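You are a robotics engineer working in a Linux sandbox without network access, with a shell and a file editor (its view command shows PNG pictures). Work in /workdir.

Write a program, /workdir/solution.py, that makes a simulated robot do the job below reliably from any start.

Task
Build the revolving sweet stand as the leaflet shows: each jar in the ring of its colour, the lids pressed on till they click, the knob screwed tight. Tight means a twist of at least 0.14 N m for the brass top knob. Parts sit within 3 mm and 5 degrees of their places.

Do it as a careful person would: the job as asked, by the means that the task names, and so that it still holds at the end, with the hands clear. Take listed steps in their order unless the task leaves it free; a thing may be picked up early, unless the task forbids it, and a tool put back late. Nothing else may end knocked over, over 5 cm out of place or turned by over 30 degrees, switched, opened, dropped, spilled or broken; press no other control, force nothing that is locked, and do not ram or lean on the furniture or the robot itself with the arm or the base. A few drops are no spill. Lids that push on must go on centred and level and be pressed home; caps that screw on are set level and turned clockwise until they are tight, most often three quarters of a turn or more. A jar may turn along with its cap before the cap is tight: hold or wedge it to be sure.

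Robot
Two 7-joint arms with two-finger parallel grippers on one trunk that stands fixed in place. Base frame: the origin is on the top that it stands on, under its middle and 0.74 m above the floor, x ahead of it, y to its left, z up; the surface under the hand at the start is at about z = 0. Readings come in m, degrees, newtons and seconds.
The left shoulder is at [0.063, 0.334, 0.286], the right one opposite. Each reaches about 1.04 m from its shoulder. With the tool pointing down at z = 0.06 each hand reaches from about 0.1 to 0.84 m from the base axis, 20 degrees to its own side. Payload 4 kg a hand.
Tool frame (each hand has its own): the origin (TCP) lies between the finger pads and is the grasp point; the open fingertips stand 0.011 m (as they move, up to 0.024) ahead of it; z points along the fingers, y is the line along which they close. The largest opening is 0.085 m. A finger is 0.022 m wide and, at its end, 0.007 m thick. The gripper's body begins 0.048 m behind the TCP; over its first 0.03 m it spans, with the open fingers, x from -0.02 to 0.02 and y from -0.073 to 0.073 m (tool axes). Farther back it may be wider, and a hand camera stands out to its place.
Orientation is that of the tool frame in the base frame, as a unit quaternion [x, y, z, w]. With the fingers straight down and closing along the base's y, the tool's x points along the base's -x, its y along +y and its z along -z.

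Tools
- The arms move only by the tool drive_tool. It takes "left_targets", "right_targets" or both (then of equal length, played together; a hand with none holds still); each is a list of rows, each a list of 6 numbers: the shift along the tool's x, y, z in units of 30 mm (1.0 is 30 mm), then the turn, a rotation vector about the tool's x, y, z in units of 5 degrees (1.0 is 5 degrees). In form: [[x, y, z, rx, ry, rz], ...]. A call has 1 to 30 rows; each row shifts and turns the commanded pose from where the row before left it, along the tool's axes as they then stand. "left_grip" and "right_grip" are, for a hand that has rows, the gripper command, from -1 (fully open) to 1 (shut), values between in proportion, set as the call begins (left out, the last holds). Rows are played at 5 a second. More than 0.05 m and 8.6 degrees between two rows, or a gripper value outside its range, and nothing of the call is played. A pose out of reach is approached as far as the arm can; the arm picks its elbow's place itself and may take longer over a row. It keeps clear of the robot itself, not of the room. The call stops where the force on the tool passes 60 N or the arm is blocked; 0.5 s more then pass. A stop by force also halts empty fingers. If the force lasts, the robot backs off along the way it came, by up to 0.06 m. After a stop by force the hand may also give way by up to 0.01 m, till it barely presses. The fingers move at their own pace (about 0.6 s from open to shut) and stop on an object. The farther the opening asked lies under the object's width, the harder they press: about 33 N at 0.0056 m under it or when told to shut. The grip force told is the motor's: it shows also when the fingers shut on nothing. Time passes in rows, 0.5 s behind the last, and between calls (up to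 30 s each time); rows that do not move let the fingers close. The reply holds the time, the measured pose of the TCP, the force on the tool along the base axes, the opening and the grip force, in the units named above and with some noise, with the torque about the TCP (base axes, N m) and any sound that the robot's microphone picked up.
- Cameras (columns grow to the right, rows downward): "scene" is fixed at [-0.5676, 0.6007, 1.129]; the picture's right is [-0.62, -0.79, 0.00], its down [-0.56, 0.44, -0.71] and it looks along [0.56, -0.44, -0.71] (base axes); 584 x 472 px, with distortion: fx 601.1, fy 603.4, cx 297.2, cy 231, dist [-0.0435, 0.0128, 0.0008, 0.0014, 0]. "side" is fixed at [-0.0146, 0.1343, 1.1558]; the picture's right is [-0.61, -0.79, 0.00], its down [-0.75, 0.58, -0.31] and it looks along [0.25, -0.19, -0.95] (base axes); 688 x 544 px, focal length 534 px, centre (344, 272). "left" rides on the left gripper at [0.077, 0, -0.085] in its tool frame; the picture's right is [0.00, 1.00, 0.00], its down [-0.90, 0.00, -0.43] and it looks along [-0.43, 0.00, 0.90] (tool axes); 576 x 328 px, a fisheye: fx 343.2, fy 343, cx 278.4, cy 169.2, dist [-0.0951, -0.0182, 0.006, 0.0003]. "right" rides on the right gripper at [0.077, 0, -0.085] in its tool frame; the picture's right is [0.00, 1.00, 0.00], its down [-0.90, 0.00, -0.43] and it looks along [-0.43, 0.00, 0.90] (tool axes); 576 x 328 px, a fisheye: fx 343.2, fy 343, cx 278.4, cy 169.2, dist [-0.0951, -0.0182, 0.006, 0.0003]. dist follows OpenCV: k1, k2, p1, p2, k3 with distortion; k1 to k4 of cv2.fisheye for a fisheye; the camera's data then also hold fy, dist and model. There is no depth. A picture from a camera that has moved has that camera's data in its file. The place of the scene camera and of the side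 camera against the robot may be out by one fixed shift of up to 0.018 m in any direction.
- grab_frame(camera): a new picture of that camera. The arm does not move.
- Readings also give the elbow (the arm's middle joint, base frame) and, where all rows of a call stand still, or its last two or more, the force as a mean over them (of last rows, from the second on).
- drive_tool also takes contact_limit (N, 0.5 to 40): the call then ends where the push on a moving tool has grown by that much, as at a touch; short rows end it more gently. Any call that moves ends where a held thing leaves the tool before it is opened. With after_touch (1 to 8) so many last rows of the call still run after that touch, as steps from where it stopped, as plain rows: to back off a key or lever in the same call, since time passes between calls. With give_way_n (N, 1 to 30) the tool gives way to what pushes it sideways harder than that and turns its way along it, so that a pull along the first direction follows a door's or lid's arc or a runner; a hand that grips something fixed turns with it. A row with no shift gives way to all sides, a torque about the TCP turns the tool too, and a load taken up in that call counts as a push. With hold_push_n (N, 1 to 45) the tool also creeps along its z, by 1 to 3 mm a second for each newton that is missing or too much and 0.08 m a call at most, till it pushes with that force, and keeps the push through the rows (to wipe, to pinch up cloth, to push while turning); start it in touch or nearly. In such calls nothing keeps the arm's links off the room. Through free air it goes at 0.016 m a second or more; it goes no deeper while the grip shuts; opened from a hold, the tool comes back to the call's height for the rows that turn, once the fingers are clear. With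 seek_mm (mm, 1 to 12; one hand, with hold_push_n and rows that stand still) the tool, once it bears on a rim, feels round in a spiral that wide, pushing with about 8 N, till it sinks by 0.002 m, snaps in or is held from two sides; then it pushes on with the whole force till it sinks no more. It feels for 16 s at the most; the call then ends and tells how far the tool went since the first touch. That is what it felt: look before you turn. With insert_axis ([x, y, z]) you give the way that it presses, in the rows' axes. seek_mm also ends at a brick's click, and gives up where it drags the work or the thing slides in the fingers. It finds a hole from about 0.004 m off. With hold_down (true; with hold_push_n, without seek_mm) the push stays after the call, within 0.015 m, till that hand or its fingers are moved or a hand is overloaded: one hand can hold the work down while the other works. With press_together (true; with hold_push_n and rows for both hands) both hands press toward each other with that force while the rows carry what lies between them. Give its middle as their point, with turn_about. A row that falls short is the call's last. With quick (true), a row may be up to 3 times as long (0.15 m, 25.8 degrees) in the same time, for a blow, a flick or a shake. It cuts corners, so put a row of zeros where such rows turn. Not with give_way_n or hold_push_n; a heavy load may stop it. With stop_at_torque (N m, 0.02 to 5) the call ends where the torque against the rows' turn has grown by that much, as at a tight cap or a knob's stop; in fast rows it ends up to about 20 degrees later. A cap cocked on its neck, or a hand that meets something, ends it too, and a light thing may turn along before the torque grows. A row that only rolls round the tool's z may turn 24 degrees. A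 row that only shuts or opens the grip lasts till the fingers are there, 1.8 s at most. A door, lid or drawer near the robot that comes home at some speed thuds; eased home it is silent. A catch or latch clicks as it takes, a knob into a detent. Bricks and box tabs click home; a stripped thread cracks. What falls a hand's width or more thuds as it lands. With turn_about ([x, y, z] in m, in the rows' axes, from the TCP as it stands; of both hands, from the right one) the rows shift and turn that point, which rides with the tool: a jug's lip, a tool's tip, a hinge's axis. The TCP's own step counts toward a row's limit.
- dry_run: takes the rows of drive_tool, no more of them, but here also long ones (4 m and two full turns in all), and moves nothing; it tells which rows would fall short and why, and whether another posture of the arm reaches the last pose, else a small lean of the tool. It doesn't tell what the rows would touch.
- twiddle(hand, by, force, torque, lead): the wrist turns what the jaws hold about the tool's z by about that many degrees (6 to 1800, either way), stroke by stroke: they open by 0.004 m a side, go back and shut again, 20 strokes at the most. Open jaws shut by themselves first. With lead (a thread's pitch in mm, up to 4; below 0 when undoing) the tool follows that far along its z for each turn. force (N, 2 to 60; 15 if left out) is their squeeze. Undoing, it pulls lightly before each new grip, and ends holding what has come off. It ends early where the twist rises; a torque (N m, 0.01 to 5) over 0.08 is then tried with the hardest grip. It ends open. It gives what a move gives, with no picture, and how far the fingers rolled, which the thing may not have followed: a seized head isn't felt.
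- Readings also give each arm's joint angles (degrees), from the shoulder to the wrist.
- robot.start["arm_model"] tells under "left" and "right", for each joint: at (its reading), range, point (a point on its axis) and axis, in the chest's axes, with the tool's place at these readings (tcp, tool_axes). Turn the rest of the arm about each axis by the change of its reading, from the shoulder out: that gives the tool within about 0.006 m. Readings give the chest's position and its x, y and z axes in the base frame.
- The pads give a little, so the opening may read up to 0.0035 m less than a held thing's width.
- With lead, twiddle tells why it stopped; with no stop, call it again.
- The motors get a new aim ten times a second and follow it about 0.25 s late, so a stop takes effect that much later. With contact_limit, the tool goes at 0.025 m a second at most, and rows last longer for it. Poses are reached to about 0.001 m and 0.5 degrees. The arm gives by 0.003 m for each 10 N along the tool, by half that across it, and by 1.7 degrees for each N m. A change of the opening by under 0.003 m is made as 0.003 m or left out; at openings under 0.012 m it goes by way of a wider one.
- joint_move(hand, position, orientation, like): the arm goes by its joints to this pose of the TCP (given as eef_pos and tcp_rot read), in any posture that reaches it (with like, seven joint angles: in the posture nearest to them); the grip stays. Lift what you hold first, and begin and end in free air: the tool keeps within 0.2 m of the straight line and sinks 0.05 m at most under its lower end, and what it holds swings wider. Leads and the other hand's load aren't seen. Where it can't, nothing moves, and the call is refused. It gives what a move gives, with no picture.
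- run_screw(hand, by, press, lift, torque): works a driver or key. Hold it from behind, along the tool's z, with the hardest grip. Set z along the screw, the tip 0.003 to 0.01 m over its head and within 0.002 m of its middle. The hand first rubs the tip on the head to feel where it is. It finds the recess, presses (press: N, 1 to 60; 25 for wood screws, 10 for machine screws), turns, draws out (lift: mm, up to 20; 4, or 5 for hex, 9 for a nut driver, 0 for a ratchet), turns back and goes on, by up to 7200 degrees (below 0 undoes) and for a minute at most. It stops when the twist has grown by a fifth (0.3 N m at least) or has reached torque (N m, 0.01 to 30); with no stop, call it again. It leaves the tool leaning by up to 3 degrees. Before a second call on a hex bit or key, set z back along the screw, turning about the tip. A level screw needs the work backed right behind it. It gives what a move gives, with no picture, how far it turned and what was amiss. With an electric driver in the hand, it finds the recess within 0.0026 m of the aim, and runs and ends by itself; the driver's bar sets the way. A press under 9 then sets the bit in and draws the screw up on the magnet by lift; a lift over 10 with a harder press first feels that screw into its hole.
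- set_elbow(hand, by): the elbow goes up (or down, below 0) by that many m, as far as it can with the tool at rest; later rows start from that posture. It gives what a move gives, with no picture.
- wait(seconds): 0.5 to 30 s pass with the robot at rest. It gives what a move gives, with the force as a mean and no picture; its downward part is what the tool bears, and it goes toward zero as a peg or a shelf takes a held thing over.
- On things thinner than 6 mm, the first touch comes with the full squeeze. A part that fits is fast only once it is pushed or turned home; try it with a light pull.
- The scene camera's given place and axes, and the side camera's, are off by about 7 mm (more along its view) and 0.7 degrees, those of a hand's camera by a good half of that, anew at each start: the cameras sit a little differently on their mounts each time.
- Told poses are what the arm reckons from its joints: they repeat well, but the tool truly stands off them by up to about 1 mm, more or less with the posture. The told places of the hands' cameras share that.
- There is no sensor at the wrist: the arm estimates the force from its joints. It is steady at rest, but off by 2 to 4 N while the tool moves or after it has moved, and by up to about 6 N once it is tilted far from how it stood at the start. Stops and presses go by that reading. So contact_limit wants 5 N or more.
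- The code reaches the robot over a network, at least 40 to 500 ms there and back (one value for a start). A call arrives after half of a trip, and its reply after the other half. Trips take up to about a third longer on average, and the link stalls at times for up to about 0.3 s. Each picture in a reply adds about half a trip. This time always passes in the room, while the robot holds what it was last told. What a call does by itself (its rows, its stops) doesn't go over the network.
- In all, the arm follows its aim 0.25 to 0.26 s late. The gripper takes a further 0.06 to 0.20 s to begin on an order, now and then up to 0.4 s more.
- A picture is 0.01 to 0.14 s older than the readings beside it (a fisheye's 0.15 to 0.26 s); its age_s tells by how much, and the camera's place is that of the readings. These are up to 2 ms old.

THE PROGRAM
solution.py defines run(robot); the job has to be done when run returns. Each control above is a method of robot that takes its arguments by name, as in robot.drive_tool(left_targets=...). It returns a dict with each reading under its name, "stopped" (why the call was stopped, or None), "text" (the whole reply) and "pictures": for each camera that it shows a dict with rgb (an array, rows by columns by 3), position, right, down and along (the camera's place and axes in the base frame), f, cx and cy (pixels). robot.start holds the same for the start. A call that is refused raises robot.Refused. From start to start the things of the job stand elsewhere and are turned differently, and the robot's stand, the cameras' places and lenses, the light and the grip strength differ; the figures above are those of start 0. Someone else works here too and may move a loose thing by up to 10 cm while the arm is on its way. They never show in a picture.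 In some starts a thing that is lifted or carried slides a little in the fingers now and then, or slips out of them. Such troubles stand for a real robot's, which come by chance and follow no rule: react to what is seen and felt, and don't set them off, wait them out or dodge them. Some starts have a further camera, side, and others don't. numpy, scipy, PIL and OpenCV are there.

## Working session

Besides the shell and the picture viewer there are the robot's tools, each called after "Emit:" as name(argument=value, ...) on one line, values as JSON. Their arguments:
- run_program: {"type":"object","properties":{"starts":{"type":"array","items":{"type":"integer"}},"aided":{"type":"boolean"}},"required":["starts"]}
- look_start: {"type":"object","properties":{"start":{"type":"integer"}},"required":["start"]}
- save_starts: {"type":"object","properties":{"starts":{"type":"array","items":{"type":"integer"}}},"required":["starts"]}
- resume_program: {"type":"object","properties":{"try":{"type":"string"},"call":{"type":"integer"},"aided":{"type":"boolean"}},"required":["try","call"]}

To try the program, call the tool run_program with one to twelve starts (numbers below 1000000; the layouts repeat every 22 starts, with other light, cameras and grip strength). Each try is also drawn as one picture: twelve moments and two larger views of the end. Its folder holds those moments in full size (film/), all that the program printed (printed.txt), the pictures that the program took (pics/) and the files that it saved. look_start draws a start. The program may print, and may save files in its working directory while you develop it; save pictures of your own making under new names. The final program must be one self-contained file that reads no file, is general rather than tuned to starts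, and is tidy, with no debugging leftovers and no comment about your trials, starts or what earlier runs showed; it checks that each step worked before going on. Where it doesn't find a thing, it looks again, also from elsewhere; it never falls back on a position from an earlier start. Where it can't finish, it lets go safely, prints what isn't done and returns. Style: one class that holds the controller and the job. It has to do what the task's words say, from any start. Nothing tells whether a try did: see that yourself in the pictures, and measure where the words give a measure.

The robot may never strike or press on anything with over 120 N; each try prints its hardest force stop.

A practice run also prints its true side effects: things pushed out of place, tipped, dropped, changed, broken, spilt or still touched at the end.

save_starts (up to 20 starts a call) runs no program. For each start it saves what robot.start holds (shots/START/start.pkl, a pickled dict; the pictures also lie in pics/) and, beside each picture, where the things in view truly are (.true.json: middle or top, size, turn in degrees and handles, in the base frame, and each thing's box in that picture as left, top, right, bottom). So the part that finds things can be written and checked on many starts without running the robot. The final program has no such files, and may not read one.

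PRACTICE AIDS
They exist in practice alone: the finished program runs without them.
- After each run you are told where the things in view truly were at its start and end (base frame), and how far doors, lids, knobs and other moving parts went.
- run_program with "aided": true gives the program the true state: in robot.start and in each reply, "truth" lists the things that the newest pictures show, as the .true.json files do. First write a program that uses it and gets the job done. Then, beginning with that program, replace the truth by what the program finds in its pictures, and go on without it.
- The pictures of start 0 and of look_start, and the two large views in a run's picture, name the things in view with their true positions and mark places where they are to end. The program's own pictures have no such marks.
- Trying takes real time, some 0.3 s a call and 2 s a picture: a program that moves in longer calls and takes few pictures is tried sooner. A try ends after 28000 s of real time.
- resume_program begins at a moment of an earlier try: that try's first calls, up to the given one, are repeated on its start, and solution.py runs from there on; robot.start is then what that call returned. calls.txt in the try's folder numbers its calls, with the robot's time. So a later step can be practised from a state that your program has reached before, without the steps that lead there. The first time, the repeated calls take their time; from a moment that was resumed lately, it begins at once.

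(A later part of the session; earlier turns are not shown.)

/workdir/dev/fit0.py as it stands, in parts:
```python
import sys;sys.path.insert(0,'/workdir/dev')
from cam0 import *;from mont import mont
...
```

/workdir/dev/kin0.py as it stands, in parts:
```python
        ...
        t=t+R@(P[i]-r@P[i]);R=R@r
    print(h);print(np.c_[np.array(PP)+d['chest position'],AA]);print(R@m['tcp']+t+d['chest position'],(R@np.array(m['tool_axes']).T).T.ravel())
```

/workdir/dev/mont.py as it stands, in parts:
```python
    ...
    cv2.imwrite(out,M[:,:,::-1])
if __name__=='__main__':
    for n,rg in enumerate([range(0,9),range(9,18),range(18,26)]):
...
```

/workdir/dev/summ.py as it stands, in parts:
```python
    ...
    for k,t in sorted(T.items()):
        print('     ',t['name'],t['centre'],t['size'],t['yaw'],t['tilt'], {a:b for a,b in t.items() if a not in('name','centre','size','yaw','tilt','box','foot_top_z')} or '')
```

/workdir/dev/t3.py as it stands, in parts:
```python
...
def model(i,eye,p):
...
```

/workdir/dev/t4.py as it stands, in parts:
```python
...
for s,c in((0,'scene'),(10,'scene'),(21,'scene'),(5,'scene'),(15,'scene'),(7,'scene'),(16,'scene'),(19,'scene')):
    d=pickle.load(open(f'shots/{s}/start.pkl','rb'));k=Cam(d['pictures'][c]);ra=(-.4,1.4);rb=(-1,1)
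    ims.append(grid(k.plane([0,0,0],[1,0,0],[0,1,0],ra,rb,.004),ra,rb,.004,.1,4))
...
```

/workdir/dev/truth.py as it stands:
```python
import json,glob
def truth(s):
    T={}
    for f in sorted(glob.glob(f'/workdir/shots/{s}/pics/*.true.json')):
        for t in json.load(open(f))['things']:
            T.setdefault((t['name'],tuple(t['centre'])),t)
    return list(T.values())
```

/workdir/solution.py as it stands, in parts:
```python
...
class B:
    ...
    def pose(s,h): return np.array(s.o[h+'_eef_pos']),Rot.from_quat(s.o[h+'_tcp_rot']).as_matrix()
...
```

View /workdir/v/a.png

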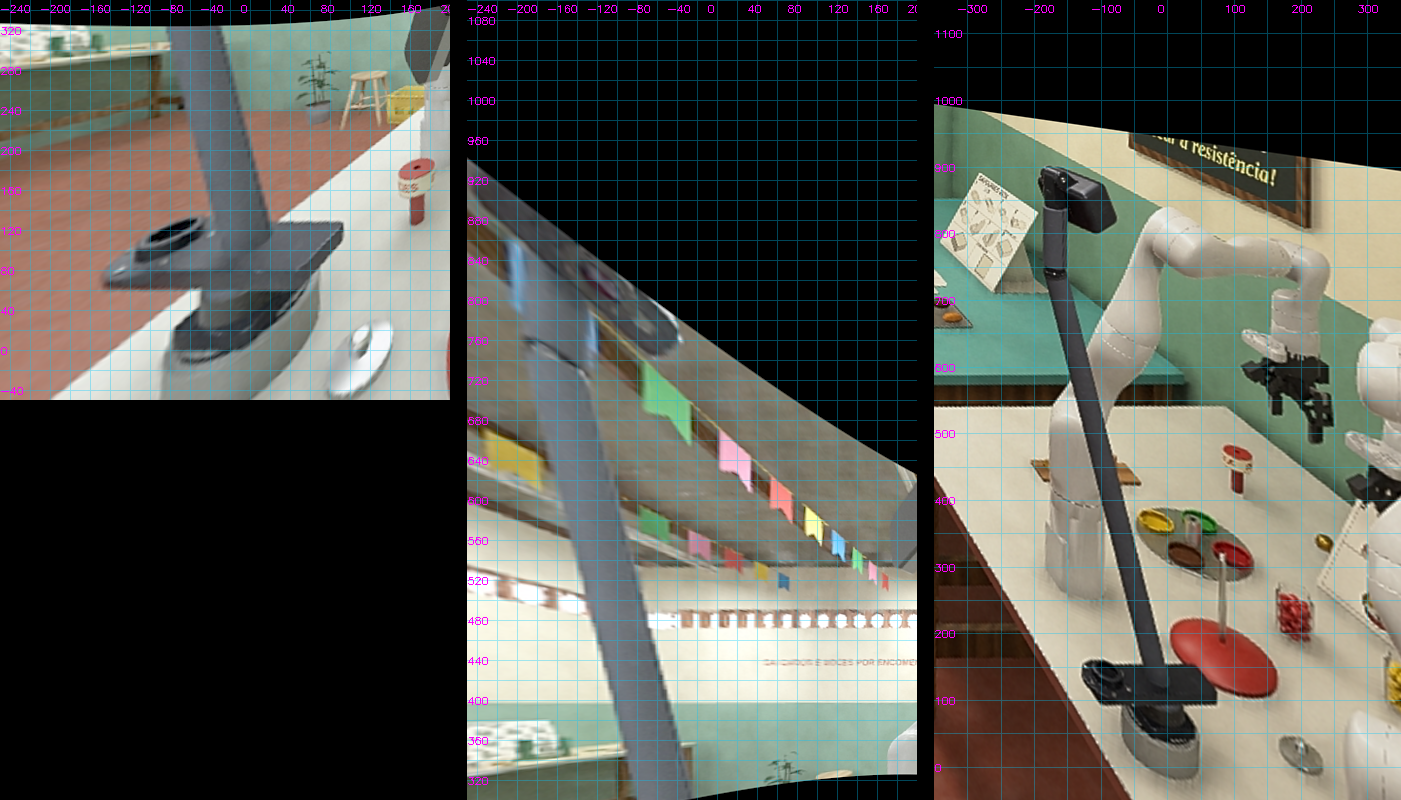

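View /workdir/v/b.png

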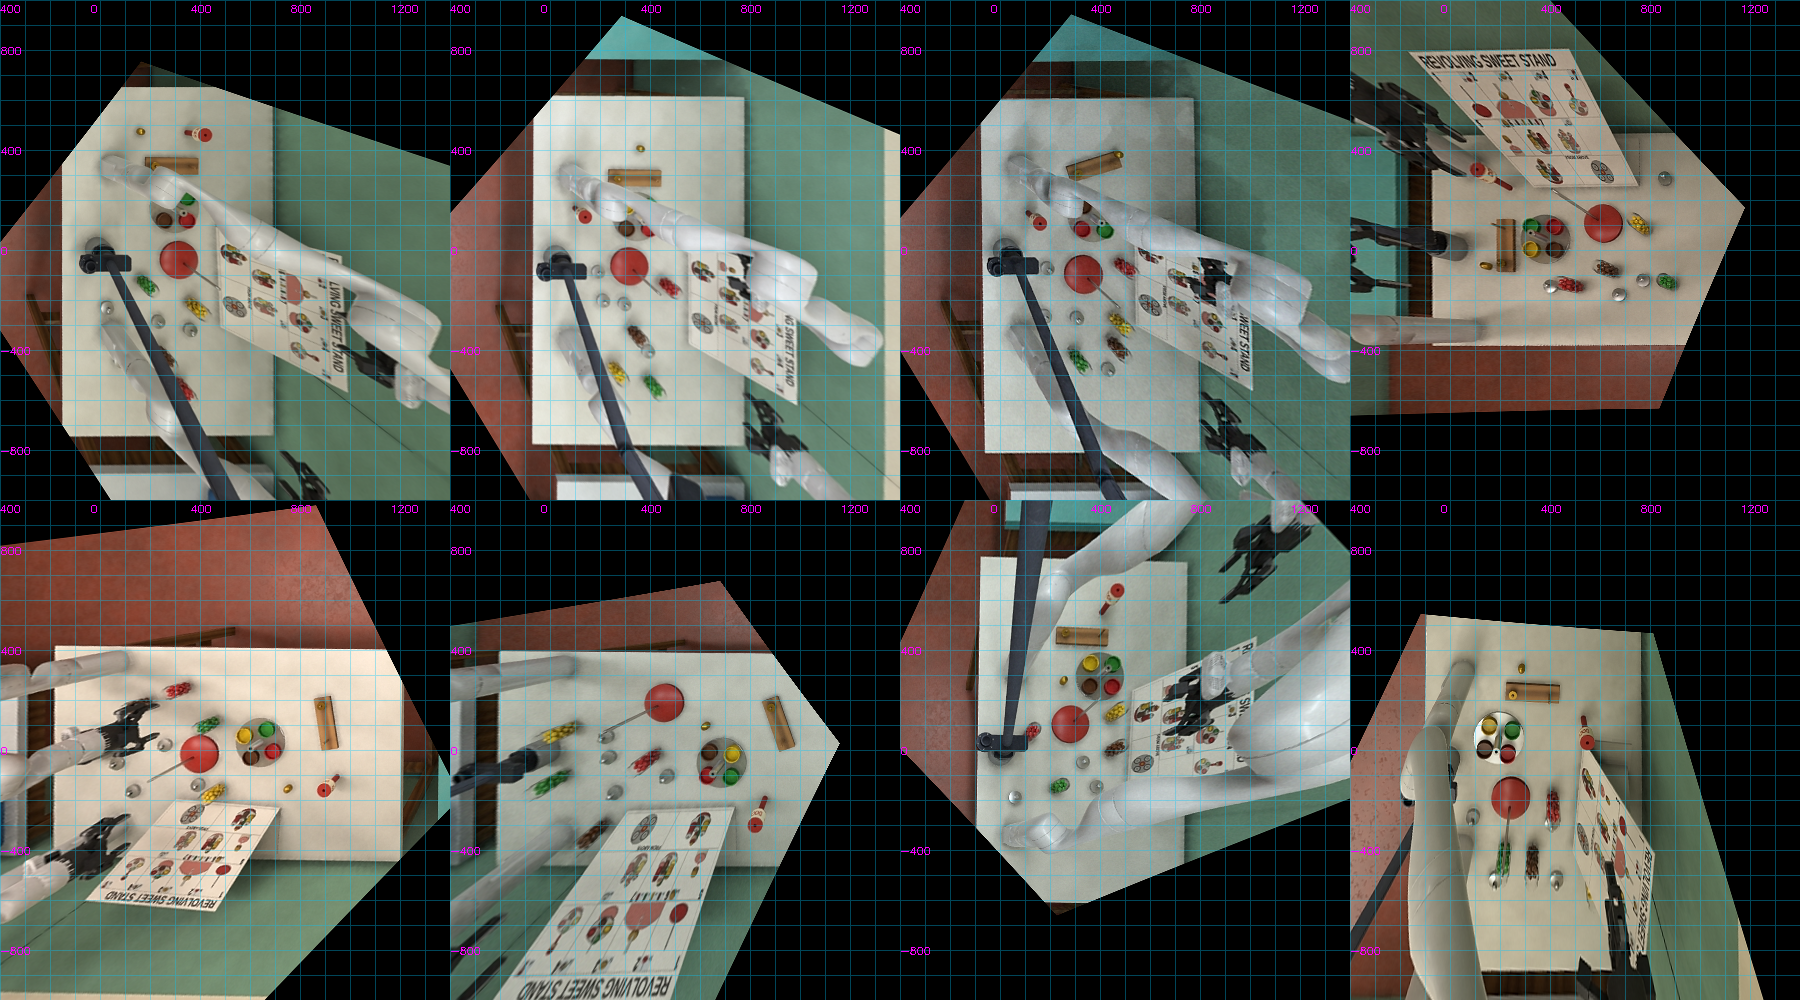

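```bash
cd /workdir
mkdir -p src; cat > src/a_head.py <<'E'
"""Builds the revolving sweet stand in the leaflet's order: washer, turntable, sign, knob, jars, lids.

Lengths are in metres and angles in radians, in the base frame unless a comment says otherwise.
"""
import itertools
from types import SimpleNamespace as Record

import cv2
import numpy as np
from scipy import ndimage
from scipy.optimize import least_squares
from scipy.spatial.transform import Rotation

HANDS = ("left", "right")
COLOURS = ("red", "green", "yellow", "brown")  # the rings, anticlockwise from above
UP = np.array([0.0, 0.0, 1.0])
DEG = np.pi / 180

FOOT_TOP, SPINDLE_TOP = 0.018, 0.182
RING_CIRCLE, RING_RADIUS, RING_FLOOR, RING_TOP = 0.064, 0.031, 0.006, 0.016
BOARD_TOP, PEG_SPAN = 0.010, 0.150

# body: upright cylinders (radius, from, to) over the part's underside. width: where it is gripped,
# at the height hold, with the pads reaching depth below that. tilts: leans of the tool, in degrees;
# the washer and the turntable need a lean at which the spindle passes beside the hand.
PARTS = {
    "foot": Record(body=[(0.075, 0, 0.012), (0.035, 0, FOOT_TOP), (0.005, 0, SPINDLE_TOP)]),
    "washer": Record(body=[(0.016, 0, 0.004)], width=0.031, hold=0.002, depth=0.0075, tilts=(40, -52)),
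    "turntable": Record(body=[(0.098, 0, RING_TOP), (0.014, 0, 0.050)], width=0.028, hold=0.038, depth=0.018,
                        tilts=(40, -52)),
    "sign": Record(body=[(0.011, 0, 0.056), (0.027, 0.056, 0.085)], width=0.053, hold=0.072, depth=0.016,
                   tilts=(0, 15, -15, 30, -30, 45, -45, -58)),
    "knob": Record(body=[(0.014, 0, 0.022)], width=0.028, hold=0.010, depth=0.007,
                   tilts=(0, 15, -15, 30, -30, -45, -58)),
    "jar": Record(body=[(0.027, 0, 0.068), (0.023, 0, 0.082)], width=0.053, hold=0.055, depth=0.018,
                  tilts=(0, 15, -15, 30, -30, 45, -45, -58)),
    "lid": Record(body=[(0.026, 0, 0.011), (0.009, 0, 0.028)], width=0.017, hold=0.022, depth=0.007,
                  tilts=(0, 15, -15, 30, -30, -45, -58)),
}

# The trunk as upright cylinders (x, y, radius, from, to): its base, bracket, pole and head.
TRUNK = ([(0, 0, 0.053, 0, 0.09)] + [(x, 0, 0.04, 0.09, 0.135) for x in (-0.075, -0.02, 0.04)]
         + [(-0.266 * (z - 0.07), 0, 0.034, z, z + 0.1) for z in np.arange(0.12, 0.7, 0.1)]
         + [(-0.15, 0, 0.11, 0.75, 0.92)])
PARKED = np.array([0, -12, 0, 62, 0, 70, 0]) * DEG
FULL_OPENING = 0.085

E
cat > src/b_kin.py <<'E'

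# ---------------------------------------------------------------- arms and clearances

def unit(vectors):
    return vectors / np.maximum(np.linalg.norm(vectors, axis=-1, keepdims=True), 1e-12)


def wrap(angle):
    return (angle + np.pi) % (2 * np.pi) - np.pi


def level(angle):
    """Level unit vectors that point at these angles."""
    return np.stack([np.cos(angle), np.sin(angle), np.zeros(np.shape(angle))], -1)


def tool_axes(heading, tilt):
    """Axes of a tool that points down, swung by tilt toward heading. With tilt > 0 the camera is underneath."""
    heading, tilt = np.broadcast_arrays(heading, tilt)
    ahead, cos, sin = level(heading), np.cos(tilt)[..., None], np.sin(tilt)[..., None]
    return np.stack([-cos * ahead - sin * UP, np.cross(UP, ahead), sin * ahead - cos * UP], -1)


def make_arm(model, chest):
    arm = Record(at=np.array(model["at"]) * DEG, range=np.array(model["range"]) * DEG,
                 point=np.array(model["point"]) + chest, axis=unit(np.array(model["axis"])),
                 tcp=np.array(model["tcp"]) + chest, tool=Rotation.from_matrix(np.array(model["tool_axes"]).T))
    arm.cross = [np.cross(np.eye(3), axis) for axis in arm.axis]
    points, axes, tcp, _ = forward(arm, np.zeros(7))
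    arm.shoulder = np.append(points[0, :2], points[1, 2])
    arm.lengths = np.diff([points[1, 2], points[3, 2], points[5, 2], tcp[2]])
    arm.signs = np.sign(axes.sum(1))
    return arm


def forward(arm, joints):
    """Points and axes of the joints, the TCP and the tool's axes at these joint angles."""
    turn, shift, points, axes = np.zeros(joints.shape[:-1] + (3, 3)) + np.eye(3), 0, [], []
    for i, cross in enumerate(arm.cross):
        points.append(turn @ arm.point[i] + shift)
        axes.append(turn @ arm.axis[i])
        angle = (joints[..., i] - arm.at[i])[..., None, None]
        turn = turn @ (np.eye(3) + np.sin(angle) * cross + (1 - np.cos(angle)) * (cross @ cross))
        shift = points[-1] - turn @ arm.point[i]
    return np.stack(points, -2), np.stack(axes, -2), turn @ arm.tcp + shift, turn @ arm.tool.as_matrix()


def postures(arm, tcp, axes, swivel, flip):
    """Joint angles for tool poses, with the elbow swung out by swivel and the wrist bent by flip (+1 or -1)."""
    def zyz(m, side):
        return [np.arctan2(side * m[..., 1, 2], side * m[..., 0, 2]), side * np.arccos(np.clip(m[..., 2, 2], -1, 1)),
                np.arctan2(side * m[..., 2, 1], -side * m[..., 2, 0])]

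    upper, fore, hand = arm.lengths
    wrist = tcp - hand * axes[..., 2] - arm.shoulder
    span = np.clip(np.linalg.norm(wrist, axis=-1), upper - fore + 1e-3, upper + fore - 1e-4)
    along = unit(wrist)
    above = unit(UP - along[..., 2:] * along)
    out = np.cos(swivel)[..., None] * above + np.sin(swivel)[..., None] * np.cross(along, above)
    lift = np.arccos((upper ** 2 + span ** 2 - fore ** 2) / (2 * upper * span))[..., None]
    first = np.cos(lift) * along + np.sin(lift) * out
    second = unit(span[..., None] * along - upper * first)
    hinge = unit(np.cross(first, second))
    frames = [np.stack([np.cross(hinge, link), hinge, link], -1) for link in (first, second)]
    side = np.where((first * along)[..., :2].sum(-1) < 0, -1, 1)
    angles = (zyz(frames[0], side) + [np.arccos((first * second).sum(-1))]
              + zyz(np.swapaxes(frames[1], -1, -2) @ (axes * [-1, -1, 1]), flip))
    return np.stack(angles, -1) * arm.signs


def follow(arm, joints, tcps, axes):
    """Joint angles along tool paths (path, step, ...), moved by least joint motion as the robot does it.

    Also gives each path's worst miss of a pose.
    """
    route, miss = [], 0
    for step in range(tcps.shape[1]):
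        for _ in range(3):
            points, spins, tcp, tool = forward(arm, joints)
            error = np.concatenate([tcps[:, step] - tcp, np.cross(tool, axes[:, step], axis=1).sum(2) / 2], 1)
            rates = np.concatenate([np.cross(spins, tcp[:, None] - points), spins], 2)
            gram = np.swapaxes(rates, 1, 2) @ rates + 2e-4 * np.eye(6)
            joints = joints + np.clip(rates @ np.linalg.solve(gram, error[..., None]), -0.4, 0.4)[..., 0]
        route.append(joints)
        miss = np.maximum(miss, np.linalg.norm(error[:, :3], axis=1))
    return np.stack(route, 1), miss


def joint_room(arm, joints):
    """Least angle to a joint's end. The elbow's folded end counts less, since reach near the base depends on it."""
    room = np.minimum(joints - arm.range[:, 0], (arm.range[:, 1] - joints) * [1, 1, 1, 2, 1, 1, 1])
    return room.min(-1)


def fingertip(opening):
    """How far the fingertips stand ahead of the TCP."""
    return np.sqrt(0.0575 ** 2 - (opening / 2 - 0.0057) ** 2) - 0.033


def grip_point(part, tilt):
    """The point of the tool, in its own axes, that holds the part when the tool leans by tilt."""
    sin = np.abs(np.sin(tilt))
    aside = np.clip(0.011 - part.depth / (2 * sin + 1e-9), 0, 0.011)
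    back = (part.depth - (0.011 - aside) * sin) / np.cos(tilt)
    return np.stack([np.sign(tilt) * aside, 0 * aside, fingertip(part.width) - back], -1)


def hand_balls(opening):
    """Balls (x, y, z, radius) that cover a hand, in the tool's axes. The first eight are the pads."""
    half, tip, shut = opening / 2, fingertip(opening), FULL_OPENING - opening
    root, knuckle = np.array([half + 0.014, tip - 0.05]), np.array([0.058 - 0.1 * shut, 0.28 * shut - 0.087])
    sides = list(itertools.product((-1, 1), (-1, 1)))
    balls = [(0.005 * i, j * (half + 0.006), tip - back, 0.007) for back in (0.006, 0.024) for i, j in sides]
    balls += [(0.007 * i, j * y, z, 0.014) for y, z in (root, (root + knuckle) / 2, knuckle) for i, j in sides]
    balls += [(0, y, z, 0.02) for y, z in ((-0.012, -0.069), (0.012, -0.069), (-0.025, -0.092), (0.025, -0.092))]
    balls += [(0, 0, -z, 0.041) for z in (0.13, 0.165, 0.205, 0.245)] + [(0, 0, -z, 0.052) for z in (0.28, 0.31)]
    balls += [(-0.045, y, z, 0.014) for y in (-0.008, 0.008) for z in (-0.094, -0.113)]
    balls += [(0.081, 0, -0.101, 0.021)] + [(0.06, y, -0.156, 0.021) for y in (-0.03, 0, 0.03)]
    return np.array(balls)


def carried_balls(part):
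    """Balls that cover a part, about its grip point."""
    balls = []
    for radius, low, high in part.body:
        if radius > 0.04:
            balls += [(*(level(a) * (radius - 0.012) + UP * (low + high) / 2), 0.016) for a in np.arange(16) * np.pi / 8]
        else:
            rise = min(radius * 0.6, (high - low) / 2)
            balls += [(0, 0, z, radius * 1.1) for z in (low + rise, high - rise)]
    return np.array(balls) - [0, 0, part.hold, 0]


def placed(balls, tcp, axes):
    return tcp[..., None, :] + balls[:, :3] @ np.swapaxes(axes, -1, -2)


def link_balls(points):
    """Centres of balls along the upper arm and the forearm."""
    shares = np.array([0.25, 0.5, 0.75, 1.0])[:, None]
    shoulder, elbow, wrist = (points[..., i, None, :] for i in (1, 3, 5))
    return np.concatenate([shoulder + shares * (elbow - shoulder), elbow + 0.8 * shares * (wrist - elbow)], -2)


def gaps(centres, radii, room):
    """Free distance from each ball to the cylinders, the wall and the leaflet of a room."""
    x, y, z = (centres[..., i, None].astype(np.float32) for i in range(3))
    cx, cy, radius, low, high = room.cylinders.astype(np.float32).T
    aside, over = np.hypot(x - cx, y - cy) - radius, np.maximum(low - z, z - high)
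    gap = np.where((aside > 0) & (over > 0), np.hypot(aside, over), np.maximum(aside, over)).min(-1)
    for faces in room.solids:
        gap = np.minimum(gap, (centres @ faces[:, :3].T + faces[:, 3]).max(-1))
    return gap - radii


def hand_gap(balls, tcp, axes, room):
    """Least free distance round a hand. The pads may come down to the table, the rest may not."""
    centres = placed(balls, tcp, axes)
    return np.minimum(gaps(centres, balls[:, 3], room).min(-1), (centres[..., 2] - balls[:, 3])[..., 8:].min(-1))


def arm_gap(arm, joints, room):
    """Least free distance round an arm's links, and between its hand and its own upper arm."""
    points, _, tcp, axes = forward(arm, joints)
    links, hand = link_balls(points), hand_balls(FULL_OPENING)[8:]
    own = np.linalg.norm(placed(hand, tcp, axes)[..., None, :] - links[..., None, :3, :], axis=-1).min(-1) - hand[:, 3]
    return np.minimum(np.minimum(gaps(links, 0.05, room), links[..., 2] - 0.05).min(-1), own.min(-1) - 0.055)


def leaflet_faces(centre, facing):
    """The leaflet and its prop as the faces (normal, offset) of a wedge; facing is the way that its front looks."""
    front, side = level(facing), level(facing + np.pi / 2)
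    normals = np.array([0.891 * front + 0.454 * UP, -0.98 * front + 0.2 * UP, side, -side, UP])
    corners = centre + np.array([0.097 * front, -0.105 * front, 0.212 * side, -0.212 * side, 0.268 * UP])
    return np.column_stack([normals, -(normals * corners).sum(1)])


def swing(shoulder, start, end, steps):
    """Points from start to end that curve round the shoulder where the straight way would pass close to it."""
    shares = np.linspace(0, 1, steps + 1)[1:, None]
    points = start[..., None, :] + shares * (end - start)[..., None, :]
    ends = [np.linalg.norm((p - shoulder)[..., :2], axis=-1) for p in (start, end)]
    flat = (points - shoulder) * [1, 1, 0]
    short = np.minimum(np.minimum(*ends), 0.33)[..., None] - np.linalg.norm(flat, axis=-1)
    return points + unit(flat) * np.maximum(short, 0)[..., None]

E
cat > dev/build.sh <<'E'
#!/bin/bash
# usage: build.sh [extra files appended]
cd /workdir; cat src/[a-y]_*.py "$@" > solution.py; python3 -c "import ast;ast.parse(open('solution.py').read())"
E
chmod +x dev/build.sh; dev/build.sh; cat > dev/t.py <<'E'
import sys;sys.path.insert(0,'/workdir')
from solution import *;import pickle
np.set_printoptions(precision=3,suppress=True,linewidth=170)
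d=pickle.load(open('shots/13/start.pkl','rb'))
for h in HANDS:
    arm=make_arm(d['arm_model'][h],np.array(d['chest position']));print(arm.shoulder,arm.lengths,arm.signs)
    rng=np.random.default_rng(0);n=6
    p=arm.shoulder+rng.uniform([.2,-.3,-.25],[.4,.3,0],(n,3));R=tool_axes(rng.uniform(-3,3,n),rng.uniform(-.5,.5,n))
    q=postures(arm,p,R,rng.uniform(-.5,.5,n),rng.choice([-1,1],n));_,_,t,Q=forward(arm,q)
    print(np.linalg.norm(t-p,axis=1),abs(Q-R).max(),forward(arm,PARKED)[2])
log=pickle.load(open('runs/006_start13/log.pkl','rb'))
for q0,q1,p0,R0,p1,R1,el,st,dt in log[:8]:
    s=np.linspace(0,1,17);w=Rotation.from_matrix(R0.T@R1).as_rotvec()
    r,m=follow(arm,np.array([q0])*DEG,(p0+s[:,None]*(p1-p0))[None],(R0@Rotation.from_rotvec(s[:,None]*w).as_matrix())[None]);print(r[0,-1]/DEG-q1,m)
E
python3 dev/t.py
```

```text
[0.06  0.33  0.286] [0.421 0.314 0.31 ] [-1.  1.  1.  1.  1.  1.  1.]
[0.004 0.015 0.007 0.003 0.001 0.011] 0.00011676155945689048 [0.481 0.329 0.745]
[ 0.06  -0.33   0.286] [0.421 0.314 0.31 ] [ 1.  1. -1.  1. -1.  1. -1.]
[0.004 0.016 0.007 0.004 0.001 0.011] 0.00016476493236523143 [ 0.481 -0.329  0.745]
[ 0.056 -0.07  -0.047  0.002  0.069 -0.015 -0.074] [0.]
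[-3.246  0.61  -4.474 -0.025  1.502 -0.581 -1.064] [0.]
[ 0.083 -0.109 -0.182  0.251  0.791 -0.477 -0.97 ] [0.]
[ 1.61  -0.114  2.349 -0.26  -1.001  0.79   1.056] [0.]
[-0.752 -0.071 -0.955  0.26   0.088 -0.124 -0.339] [0.]
[ 0.347 -0.519  1.18  -0.27  -0.585 -0.316  0.503] [0.]
[ 0.072 -0.11   0.092  0.162  0.104 -0.225  0.044] [0.]
[ 6.431 -0.913  7.147 -0.055 -0.997  0.211  0.946] [0.]
```

```bash
cd /workdir; cat > src/c_plan.py <<'E'

# ---------------------------------------------------------------- planning a pick and a carry

def worry(value, least, ample):
    """Cost of a margin: nothing when it is ample, rising as it shrinks, endless under the least."""
    return np.where(value < least, np.inf, 3 * np.maximum(1 - value / ample, 0) ** 2)


def posture_cost(arm, joints):
    """Cost of standing near a joint's end, with a straight wrist or with a stretched elbow."""
    return (worry(joint_room(arm, joints), 4 * DEG, 28 * DEG) + 0.3 * worry(np.abs(joints[..., 5]), 0, 25 * DEG)
            + 0.5 * worry(joints[..., 3], 14 * DEG, 40 * DEG))


def best_postures(arm, tcp, axes, room, keep=1):
    """The best few postures for each tool pose, and their costs."""
    swivel, flip = (v.ravel() for v in np.meshgrid(np.array([0, 15, -15, 32, -32, 55, -55]) * DEG, (1, -1)))
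    joints = postures(arm, tcp[:, None], axes[:, None], swivel, flip)
    span = np.linalg.norm(tcp - arm.lengths[2] * axes[..., 2] - arm.shoulder, axis=-1)
    cost = posture_cost(arm, joints) + 0.6 * np.abs(swivel) + np.where(span > arm.lengths[:2].sum(), np.inf, 0)[:, None]
    fine = np.isfinite(cost)
    cost[fine] += worry(arm_gap(arm, joints[fine], room), 0.008, 0.04)
    order = np.argsort(cost, axis=1)[:, :keep]
    return np.take_along_axis(joints, order[..., None], 1), np.take_along_axis(cost, order, 1)


def line(start, end, steps):
    return start[..., None, :] + np.linspace(0, 1, steps + 1)[1:, None] * (end - start)[..., None, :]


def at_height(points, height):
    return points + UP * np.asarray(height - points[..., 2])[..., None]


def approach(tcp, axes):
    """Where a hand waits over a grasp, and where it takes its close look."""
    look = tcp - 0.05 * axes[..., 2] + 0.012 * UP
    return at_height(look, np.maximum(look[..., 2], 0.23)), look


def ends(arm, part, spots, tilts, room, opening, picking, keep):
    """All ways to have the hand at a part that stands at one of the spots, with their costs."""
    spot, tilt, heading = (v.ravel() for v in np.meshgrid(np.arange(len(spots)), np.array(tilts) * DEG,
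                                                          np.arange(24) * 15 * DEG))
    axes = tool_axes(heading, tilt)
    tcp = spots[spot] + part.hold * UP - (axes @ grip_point(part, tilt)[..., None])[..., 0]
    path = tcp[:, None] + np.array([0.004, 0.025, 0.05, 0.075, 0.1, 0.13])[:, None] * UP
    if picking:
        above, look = approach(tcp, axes)
        path = np.concatenate([path, line(tcp, look, 3), line(look, above, 4)], 1)
    cost = worry(hand_gap(hand_balls(opening), path, axes[:, None], room).min(1), 0.003, 0.022)
    index = np.flatnonzero(np.isfinite(cost))
    joints, strain = best_postures(arm, tcp[index], axes[index], room, keep)
    index, cost = np.repeat(index, keep), (cost[index, None] + strain).ravel()
    fine = np.isfinite(cost)
    index = index[fine]
    return Record(spot=spot[index], tilt=tilt[index], heading=heading[index], tcp=tcp[index], cost=cost[fine],
                  joints=joints.reshape(-1, 7)[fine])


def carry_path(arm, start, end, height, heading, turn, tilt):
    """TCPs and axes of carries: up to the height, round by turn, and down. Step 4 is the top, step 20 the hover."""
    top, hover = at_height(start, np.maximum(height, start[..., 2])), at_height(end, height)
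    tcps = np.concatenate([line(start, top, 5), swing(arm.shoulder, top, hover, 16), line(hover, end, 4)], -2)
    shares = np.concatenate([np.zeros(5), np.linspace(0, 1, 17)[1:], np.ones(4)])
    return tcps, tool_axes(heading[..., None] + turn[..., None] * shares, tilt[..., None])


def route_cost(arm, joints, tcps, axes):
    """Cost of the arm's postures along tool paths that begin at these joint angles, and the postures."""
    route, miss = follow(arm, joints, tcps, axes)
    jump = np.abs(np.diff(route, axis=1)).max((1, 2))
    cost = (worry(joint_room(arm, route).min(1), 4 * DEG, 25 * DEG) + worry(50 * DEG - jump, 0, 30 * DEG)
            + posture_cost(arm, route[:, -1]))
    return np.where(miss > 0.002, np.inf, cost), route


def plan_carries(arm, part, starts, finishes, heights, room, count=240):
    """Carries from one of the starts to one of the finishes at the same tilt, cheapest first."""
    first, last, height, round_about = (v.ravel() for v in np.meshgrid(
        np.arange(len(starts.cost)), np.arange(len(finishes.cost)), heights, (False, True)))
    same = np.abs(starts.tilt[first] - finishes.tilt[last]) < 1e-3
    first, last, height, round_about = first[same], last[same], height[same], round_about[same]
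    bearings = [np.arctan2(*(p - arm.shoulder)[:, 1::-1].T) for p in (starts.tcp[first], finishes.tcp[last])]
    sweep = wrap(bearings[1] - bearings[0])
    twist = wrap(finishes.heading[last] - starts.heading[first] - sweep)
    twist -= round_about * np.sign(twist) * 2 * np.pi
    cost = starts.cost[first] + finishes.cost[last] + 0.2 * np.abs(twist) + 4 * (height - min(heights))
    chance = np.random.default_rng(0).exponential(size=len(cost))
    index = np.argsort(np.log(chance) + 2.5 * cost)[:count]  # the cheap ones, with some variety
    if not len(index):
        return []
    first, last, height, turn, cost = first[index], last[index], height[index], (twist + sweep)[index], cost[index]
    start, end, tilt = starts.tcp[first], finishes.tcp[last], starts.tilt[first]
    grips = grip_point(part, tilt)
    height = height + part.hold - (tool_axes(0.0, tilt) @ grips[..., None])[:, 2, 0]
    tcps, axes = carry_path(arm, start, end, np.maximum(height, end[:, 2] + 0.01), starts.heading[first], turn, tilt)
    strain, route = route_cost(arm, starts.joints[first], tcps, axes)
    cost = cost + strain
    plans, load = [], carried_balls(part)
    for i in np.argsort(cost):
        if not np.isfinite(cost[i]) or len(plans) >= 12:
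            break
        centres = (tcps[i] + axes[i] @ grips[i])[4:21, None] + load[:, :3]
        gap = min(hand_gap(hand_balls(part.width), tcps[i, 2:22], axes[i, 2:22], room).min(),
                  gaps(centres, load[:, 3], room).min() + 0.008, arm_gap(arm, route[i], room).min() - 0.004)
        if gap > 0.004:
            plans.append(Record(cost=cost[i] + worry(gap, 0, 0.02), tilt=tilt[i], heading=starts.heading[first[i]],
                                turn=turn[i], tcp=start[i], joints=starts.joints[first[i]], end=end[i], gap=gap,
                                spot=finishes.spot[last[i]], height=tcps[i, 20, 2], route=route[i]))
    return sorted(plans, key=lambda plan: plan.cost)

E
cat > dev/offplan.py <<'E'
import sys,time;sys.path.insert(0,'/workdir');sys.path.insert(0,'/workdir/dev')
from solution import *;import pickle
from truth import truth
np.set_printoptions(precision=3,suppress=True,linewidth=170)
WALL={0:.69,5:.47,7:.46,15:.44}
def world(s):
    th=[];ex=[]
    for t in truth(s):
        n=t['name'];at=np.r_[t['centre'][:2],t['foot_top_z'][0]];yaw=t['yaw']*DEG
        if 'leaflet' in n: leaf=(np.r_[at[:2],0],yaw-np.pi/2);continue
        if 'board' in n: continue
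        k=n.split()[-1];th.append(Record(kind=k,at=at,yaw=yaw,colour=n.split()[0]))
        if k=='washer':
            d=level(yaw+np.pi/2)
            ex+=[(*(at+d*u)[:2],.04,0,.01) for u in np.linspace(0,.15,5)]+[(*(at+d*.15)[:2],.005,0,.045)]
    n=level(np.round(leaf[1]/(np.pi/2))*np.pi/2);w=WALL.get(s,-(leaf[0]@n)+.11)
    return th,ex,[leaflet_faces(*leaf),np.array([[*n,w]])]
def room(arms,h,th,ex,sol,skip):
    c=list(TRUNK)+ex
    for t in th:
        if t is not skip: c+=[(*t.at[:2],r,t.at[2]+a,t.at[2]+b) for r,a,b in PARTS[t.kind].body]
    for g,a in arms.items():
        if g!=h:
            P,_,tcp,ax=forward(a,PARKED);B=hand_balls(.085)[[20,24,26,28]]
            c+=[(x,y,.06,z-.06,z+.06) for x,y,z in np.r_[link_balls(P),placed(B,tcp,ax)]]+[(*a.shoulder[:2],.055,0,.34)]
    own=Record(cylinders=np.array(c+[(*arms[h].shoulder[:2],.05,0,.33)]),solids=sol)
    return own
if __name__=='__main__':
  for s in map(int,sys.argv[1:]):
    d=pickle.load(open(f'shots/{s}/start.pkl','rb'));arms={h:make_arm(d['arm_model'][h],np.array(d['chest position'])) for h in HANDS}
    th,ex,sol=world(s);g=lambda k:[t for t in th if t.kind==k];F=g('foot')[0].at;out=[];t0=time.time();yaw=0
    jobs=[('washer',.025),('turntable',.022),('sign',.072),('knob',.16)]+[('jar',.028)]*4+[('lid',.102)]*4
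    for j,(k,z) in enumerate(jobs):
        t=g(k)[j%4 if j>3 else 0];part=PARTS[k];goal=F+UP*z
        if j>3: goal=goal+RING_CIRCLE*level(yaw+(COLOURS.index(g('jar')[j%4].colour))*np.pi/2)
        best=[]
        for h in HANDS:
            rm=room(arms,h,th,ex,sol,t);tl=(0,) if k=='knob' else part.tilts
            a=ends(arms[h],part,t.at[None],tl,rm,min(part.width+.022,.085),True,2);b=ends(arms[h],part,goal[None],tl,rm,part.width+.01,False,1)
            a.cost+=.6*abs(a.tilt)
            for p in plan_carries(arms[h],part,a,b,{'jar':(.13,.21),'lid':(.15,.21)}.get(k,(.205,)),rm)[:1]: best.append((p.cost,h,p))
        if best:
            c,h,p=min(best,key=lambda b:b[0]);out.append('%s:%s%+d %.1f'%(k[:2],h[0],p.tilt/DEG,c))
            if k=='turntable': yaw=t.yaw+np.pi/4+p.turn
        else: out.append(k[:2]+':NONE')
        t.at=goal
    print(s,' '.join(out),'%.0fs'%(time.time()-t0),flush=True)
E
python3 - <<'E'
import re
p='/workdir/src/b_kin.py';s=open(p).read()
s=s.replace("""    return np.minimum(np.minimum(gaps(links, 0.05, room), links[..., 2] - 0.05).min(-1), own.min(-1) - 0.055)""",
"""    links = links[..., 1:, :]
    return np.minimum(np.minimum(gaps(links, 0.05, room), links[..., 2] - 0.05).min(-1), own.min(-1) - 0.055)""")
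open(p,'w').write(s)
E
dev/build.sh; python3 dev/offplan.py $(seq 0 21)
```

```text
0 wa:r+40 3.3 tu:r+40 1.8 si:l+0 0.0 kn:NONE ja:r+14 0.4 ja:l+14 0.5 ja:r+14 0.6 ja:l+29 0.8 li:l+0 1.0 li:l+14 1.7 li:r-58 2.3 li:l-14 0.9 6s
1 wa:l+40 3.4 tu:r+40 1.8 si:r+0 0.1 kn:l+0 1.0 ja:r+14 0.3 ja:l+14 0.5 ja:r+14 0.4 ja:l+14 0.3 li:l-14 1.0 li:r+14 1.0 li:r+14 1.1 li:l+14 0.9 6s
2 wa:r+40 3.4 tu:r+40 1.8 si:l+0 0.1 kn:l+0 0.9 ja:r+14 0.4 ja:r+14 0.6 ja:r+14 0.6 ja:l-29 0.9 li:r-14 1.4 li:l-14 1.2 li:r+14 1.2 li:l-14 0.9 6s
3 wa:r+40 3.4 tu:l+40 1.8 si:l+0 0.0 kn:r+0 1.5 ja:r-58 1.6 ja:r+14 0.3 ja:r+14 1.1 ja:NONE li:r+29 1.1 li:l-14 0.9 li:r+14 1.0 li:r+29 1.9 6s
4 wa:l+40 3.4 tu:l+40 1.8 si:l+0 0.0 kn:NONE ja:l+14 0.4 ja:l+14 0.5 ja:r+14 0.6 ja:r+14 1.7 li:r+14 1.4 li:l+14 1.3 li:l+0 1.5 li:l+14 1.1 6s
5 wa:l+40 3.3 tu:r+40 1.8 si:r-14 0.2 kn:l+0 0.9 ja:l+14 1.3 ja:r-45 1.4 ja:l-29 0.7 ja:r+14 0.3 li:l+0 1.4 li:r-14 1.5 li:r-14 1.2 li:l-29 1.8 6s
6 wa:r+40 3.4 tu:r+40 1.8 si:r-14 0.2 kn:l+0 0.9 ja:r-58 1.3 ja:r+14 0.4 ja:r+14 0.6 ja:l-29 0.7 li:r+14 0.9 li:l-14 2.8 li:r+14 1.3 li:r+14 1.1 6s
7 wa:l+40 3.4 tu:r+40 1.8 si:r-29 0.3 kn:l+0 0.9 ja:l+14 0.3 ja:l+14 0.6 ja:l+29 0.7 ja:r+45 0.7 li:l-14 0.9 li:l+14 1.0 li:l+14 1.1 li:l-14 2.1 6s
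8 wa:l+40 3.3 tu:r+40 1.8 si:l-14 0.2 kn:l+0 1.0 ja:l+14 0.4 ja:l+29 0.7 ja:r-14 1.3 ja:r+14 0.5 li:l+14 0.9 li:r-14 1.7 li:r+0 1.1 li:l+14 0.9 5s
9 wa:r+40 3.4 tu:r+40 1.8 si:l+29 0.5 kn:r+0 0.9 ja:r+14 0.4 ja:r+14 0.5 ja:l+14 0.5 ja:r+14 0.4 li:r-45 2.1 li:l+14 1.1 li:l-14 0.9 li:r-14 0.9 6s
10 wa:r+40 3.4 tu:l+40 1.8 si:r+0 0.0 kn:l+0 1.3 ja:l+14 0.4 ja:r+14 0.4 ja:r+29 1.0 ja:l+14 0.3 li:l+14 0.9 li:l+0 1.2 li:l+14 1.3 li:l+29 1.0 5s
11 wa:l-52 4.1 tu:l+40 1.8 si:l+14 0.2 kn:r+0 1.1 ja:r+14 1.5 ja:r+14 0.4 ja:r+14 1.5 ja:l+14 0.3 li:l+14 0.9 li:l+14 1.5 li:l+29 1.1 li:l-14 0.9 5s
12 wa:r+40 3.4 tu:l+40 1.8 si:l+14 0.2 kn:l+0 2.2 ja:l+14 0.4 ja:l+29 1.7 ja:r+0 2.6 ja:r+14 1.2 li:l+14 0.9 li:r+14 0.9 li:r+0 1.7 li:r+14 1.0 5s
13 wa:l+40 3.4 tu:l+40 1.8 si:r+0 0.0 kn:r+0 0.9 ja:l+14 0.3 ja:r+14 0.4 ja:r+14 0.5 ja:r+14 0.6 li:l+14 0.9 li:l+14 2.5 li:l-45 1.4 li:l+14 0.9 5s
14 wa:r+40 3.4 tu:l+40 1.8 si:r+0 0.0 kn:NONE ja:r+14 0.4 ja:l+14 0.4 ja:r+14 0.5 ja:r+29 0.8 li:l+14 0.9 li:l-14 1.4 li:r+14 1.4 li:l-14 0.9 5s
15 wa:l+40 3.4 tu:l+40 1.8 si:r-58 0.7 kn:NONE ja:r+14 0.5 ja:l+14 0.4 ja:r+14 0.6 ja:l+29 0.6 li:l+14 1.6 li:l+0 1.1 li:r-14 1.4 li:l+14 1.2 5s
16 wa:l+40 3.4 tu:r+40 1.8 si:l+0 0.0 kn:r+0 0.9 ja:r+14 0.5 ja:l+14 0.5 ja:r+14 0.6 ja:l+14 1.2 li:r-14 0.9 li:l-14 1.4 li:l+14 1.4 li:r-14 0.9 6s
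17 wa:l+40 3.4 tu:l+40 1.8 si:l+0 0.0 kn:l+0 0.9 ja:r+14 0.3 ja:l+14 0.4 ja:r+14 0.4 ja:l+14 0.3 li:r-14 1.1 li:l+14 1.5 li:r+14 1.4 li:l+14 2.5 6s
18 wa:r+40 3.4 tu:r+40 1.8 si:l+29 0.4 kn:r+0 0.9 ja:l+14 0.8 ja:l+14 0.3 ja:l+14 0.4 ja:r+14 2.1 li:l-14 0.9 li:l-14 0.9 li:l+29 1.1 li:r+14 1.5 6s
19 wa:r+40 3.4 tu:r+40 1.8 si:l+0 0.0 kn:NONE ja:l+14 0.8 ja:l+14 1.4 ja:r+14 0.8 ja:l+14 2.0 li:r-14 0.9 li:l+14 1.5 li:l+29 1.5 li:r+14 1.1 6s
20 wa:l+40 3.4 tu:r+40 1.8 si:l+0 0.0 kn:l+0 0.9 ja:l+14 0.6 ja:l+14 0.5 ja:r+14 0.7 ja:l+14 0.3 li:r+14 0.9 li:r+0 1.3 li:l+14 2.3 li:l-14 0.9 6s
21 wa:r+40 3.4 tu:r+40 1.8 si:r+0 0.0 kn:l+0 2.0 ja:l+14 0.6 ja:r+29 0.5 ja:l+14 0.5 ja:r+14 0.5 li:l+14 0.9 li:l-14 1.2 li:r+14 1.4 li:l-14 1.2 6s
```

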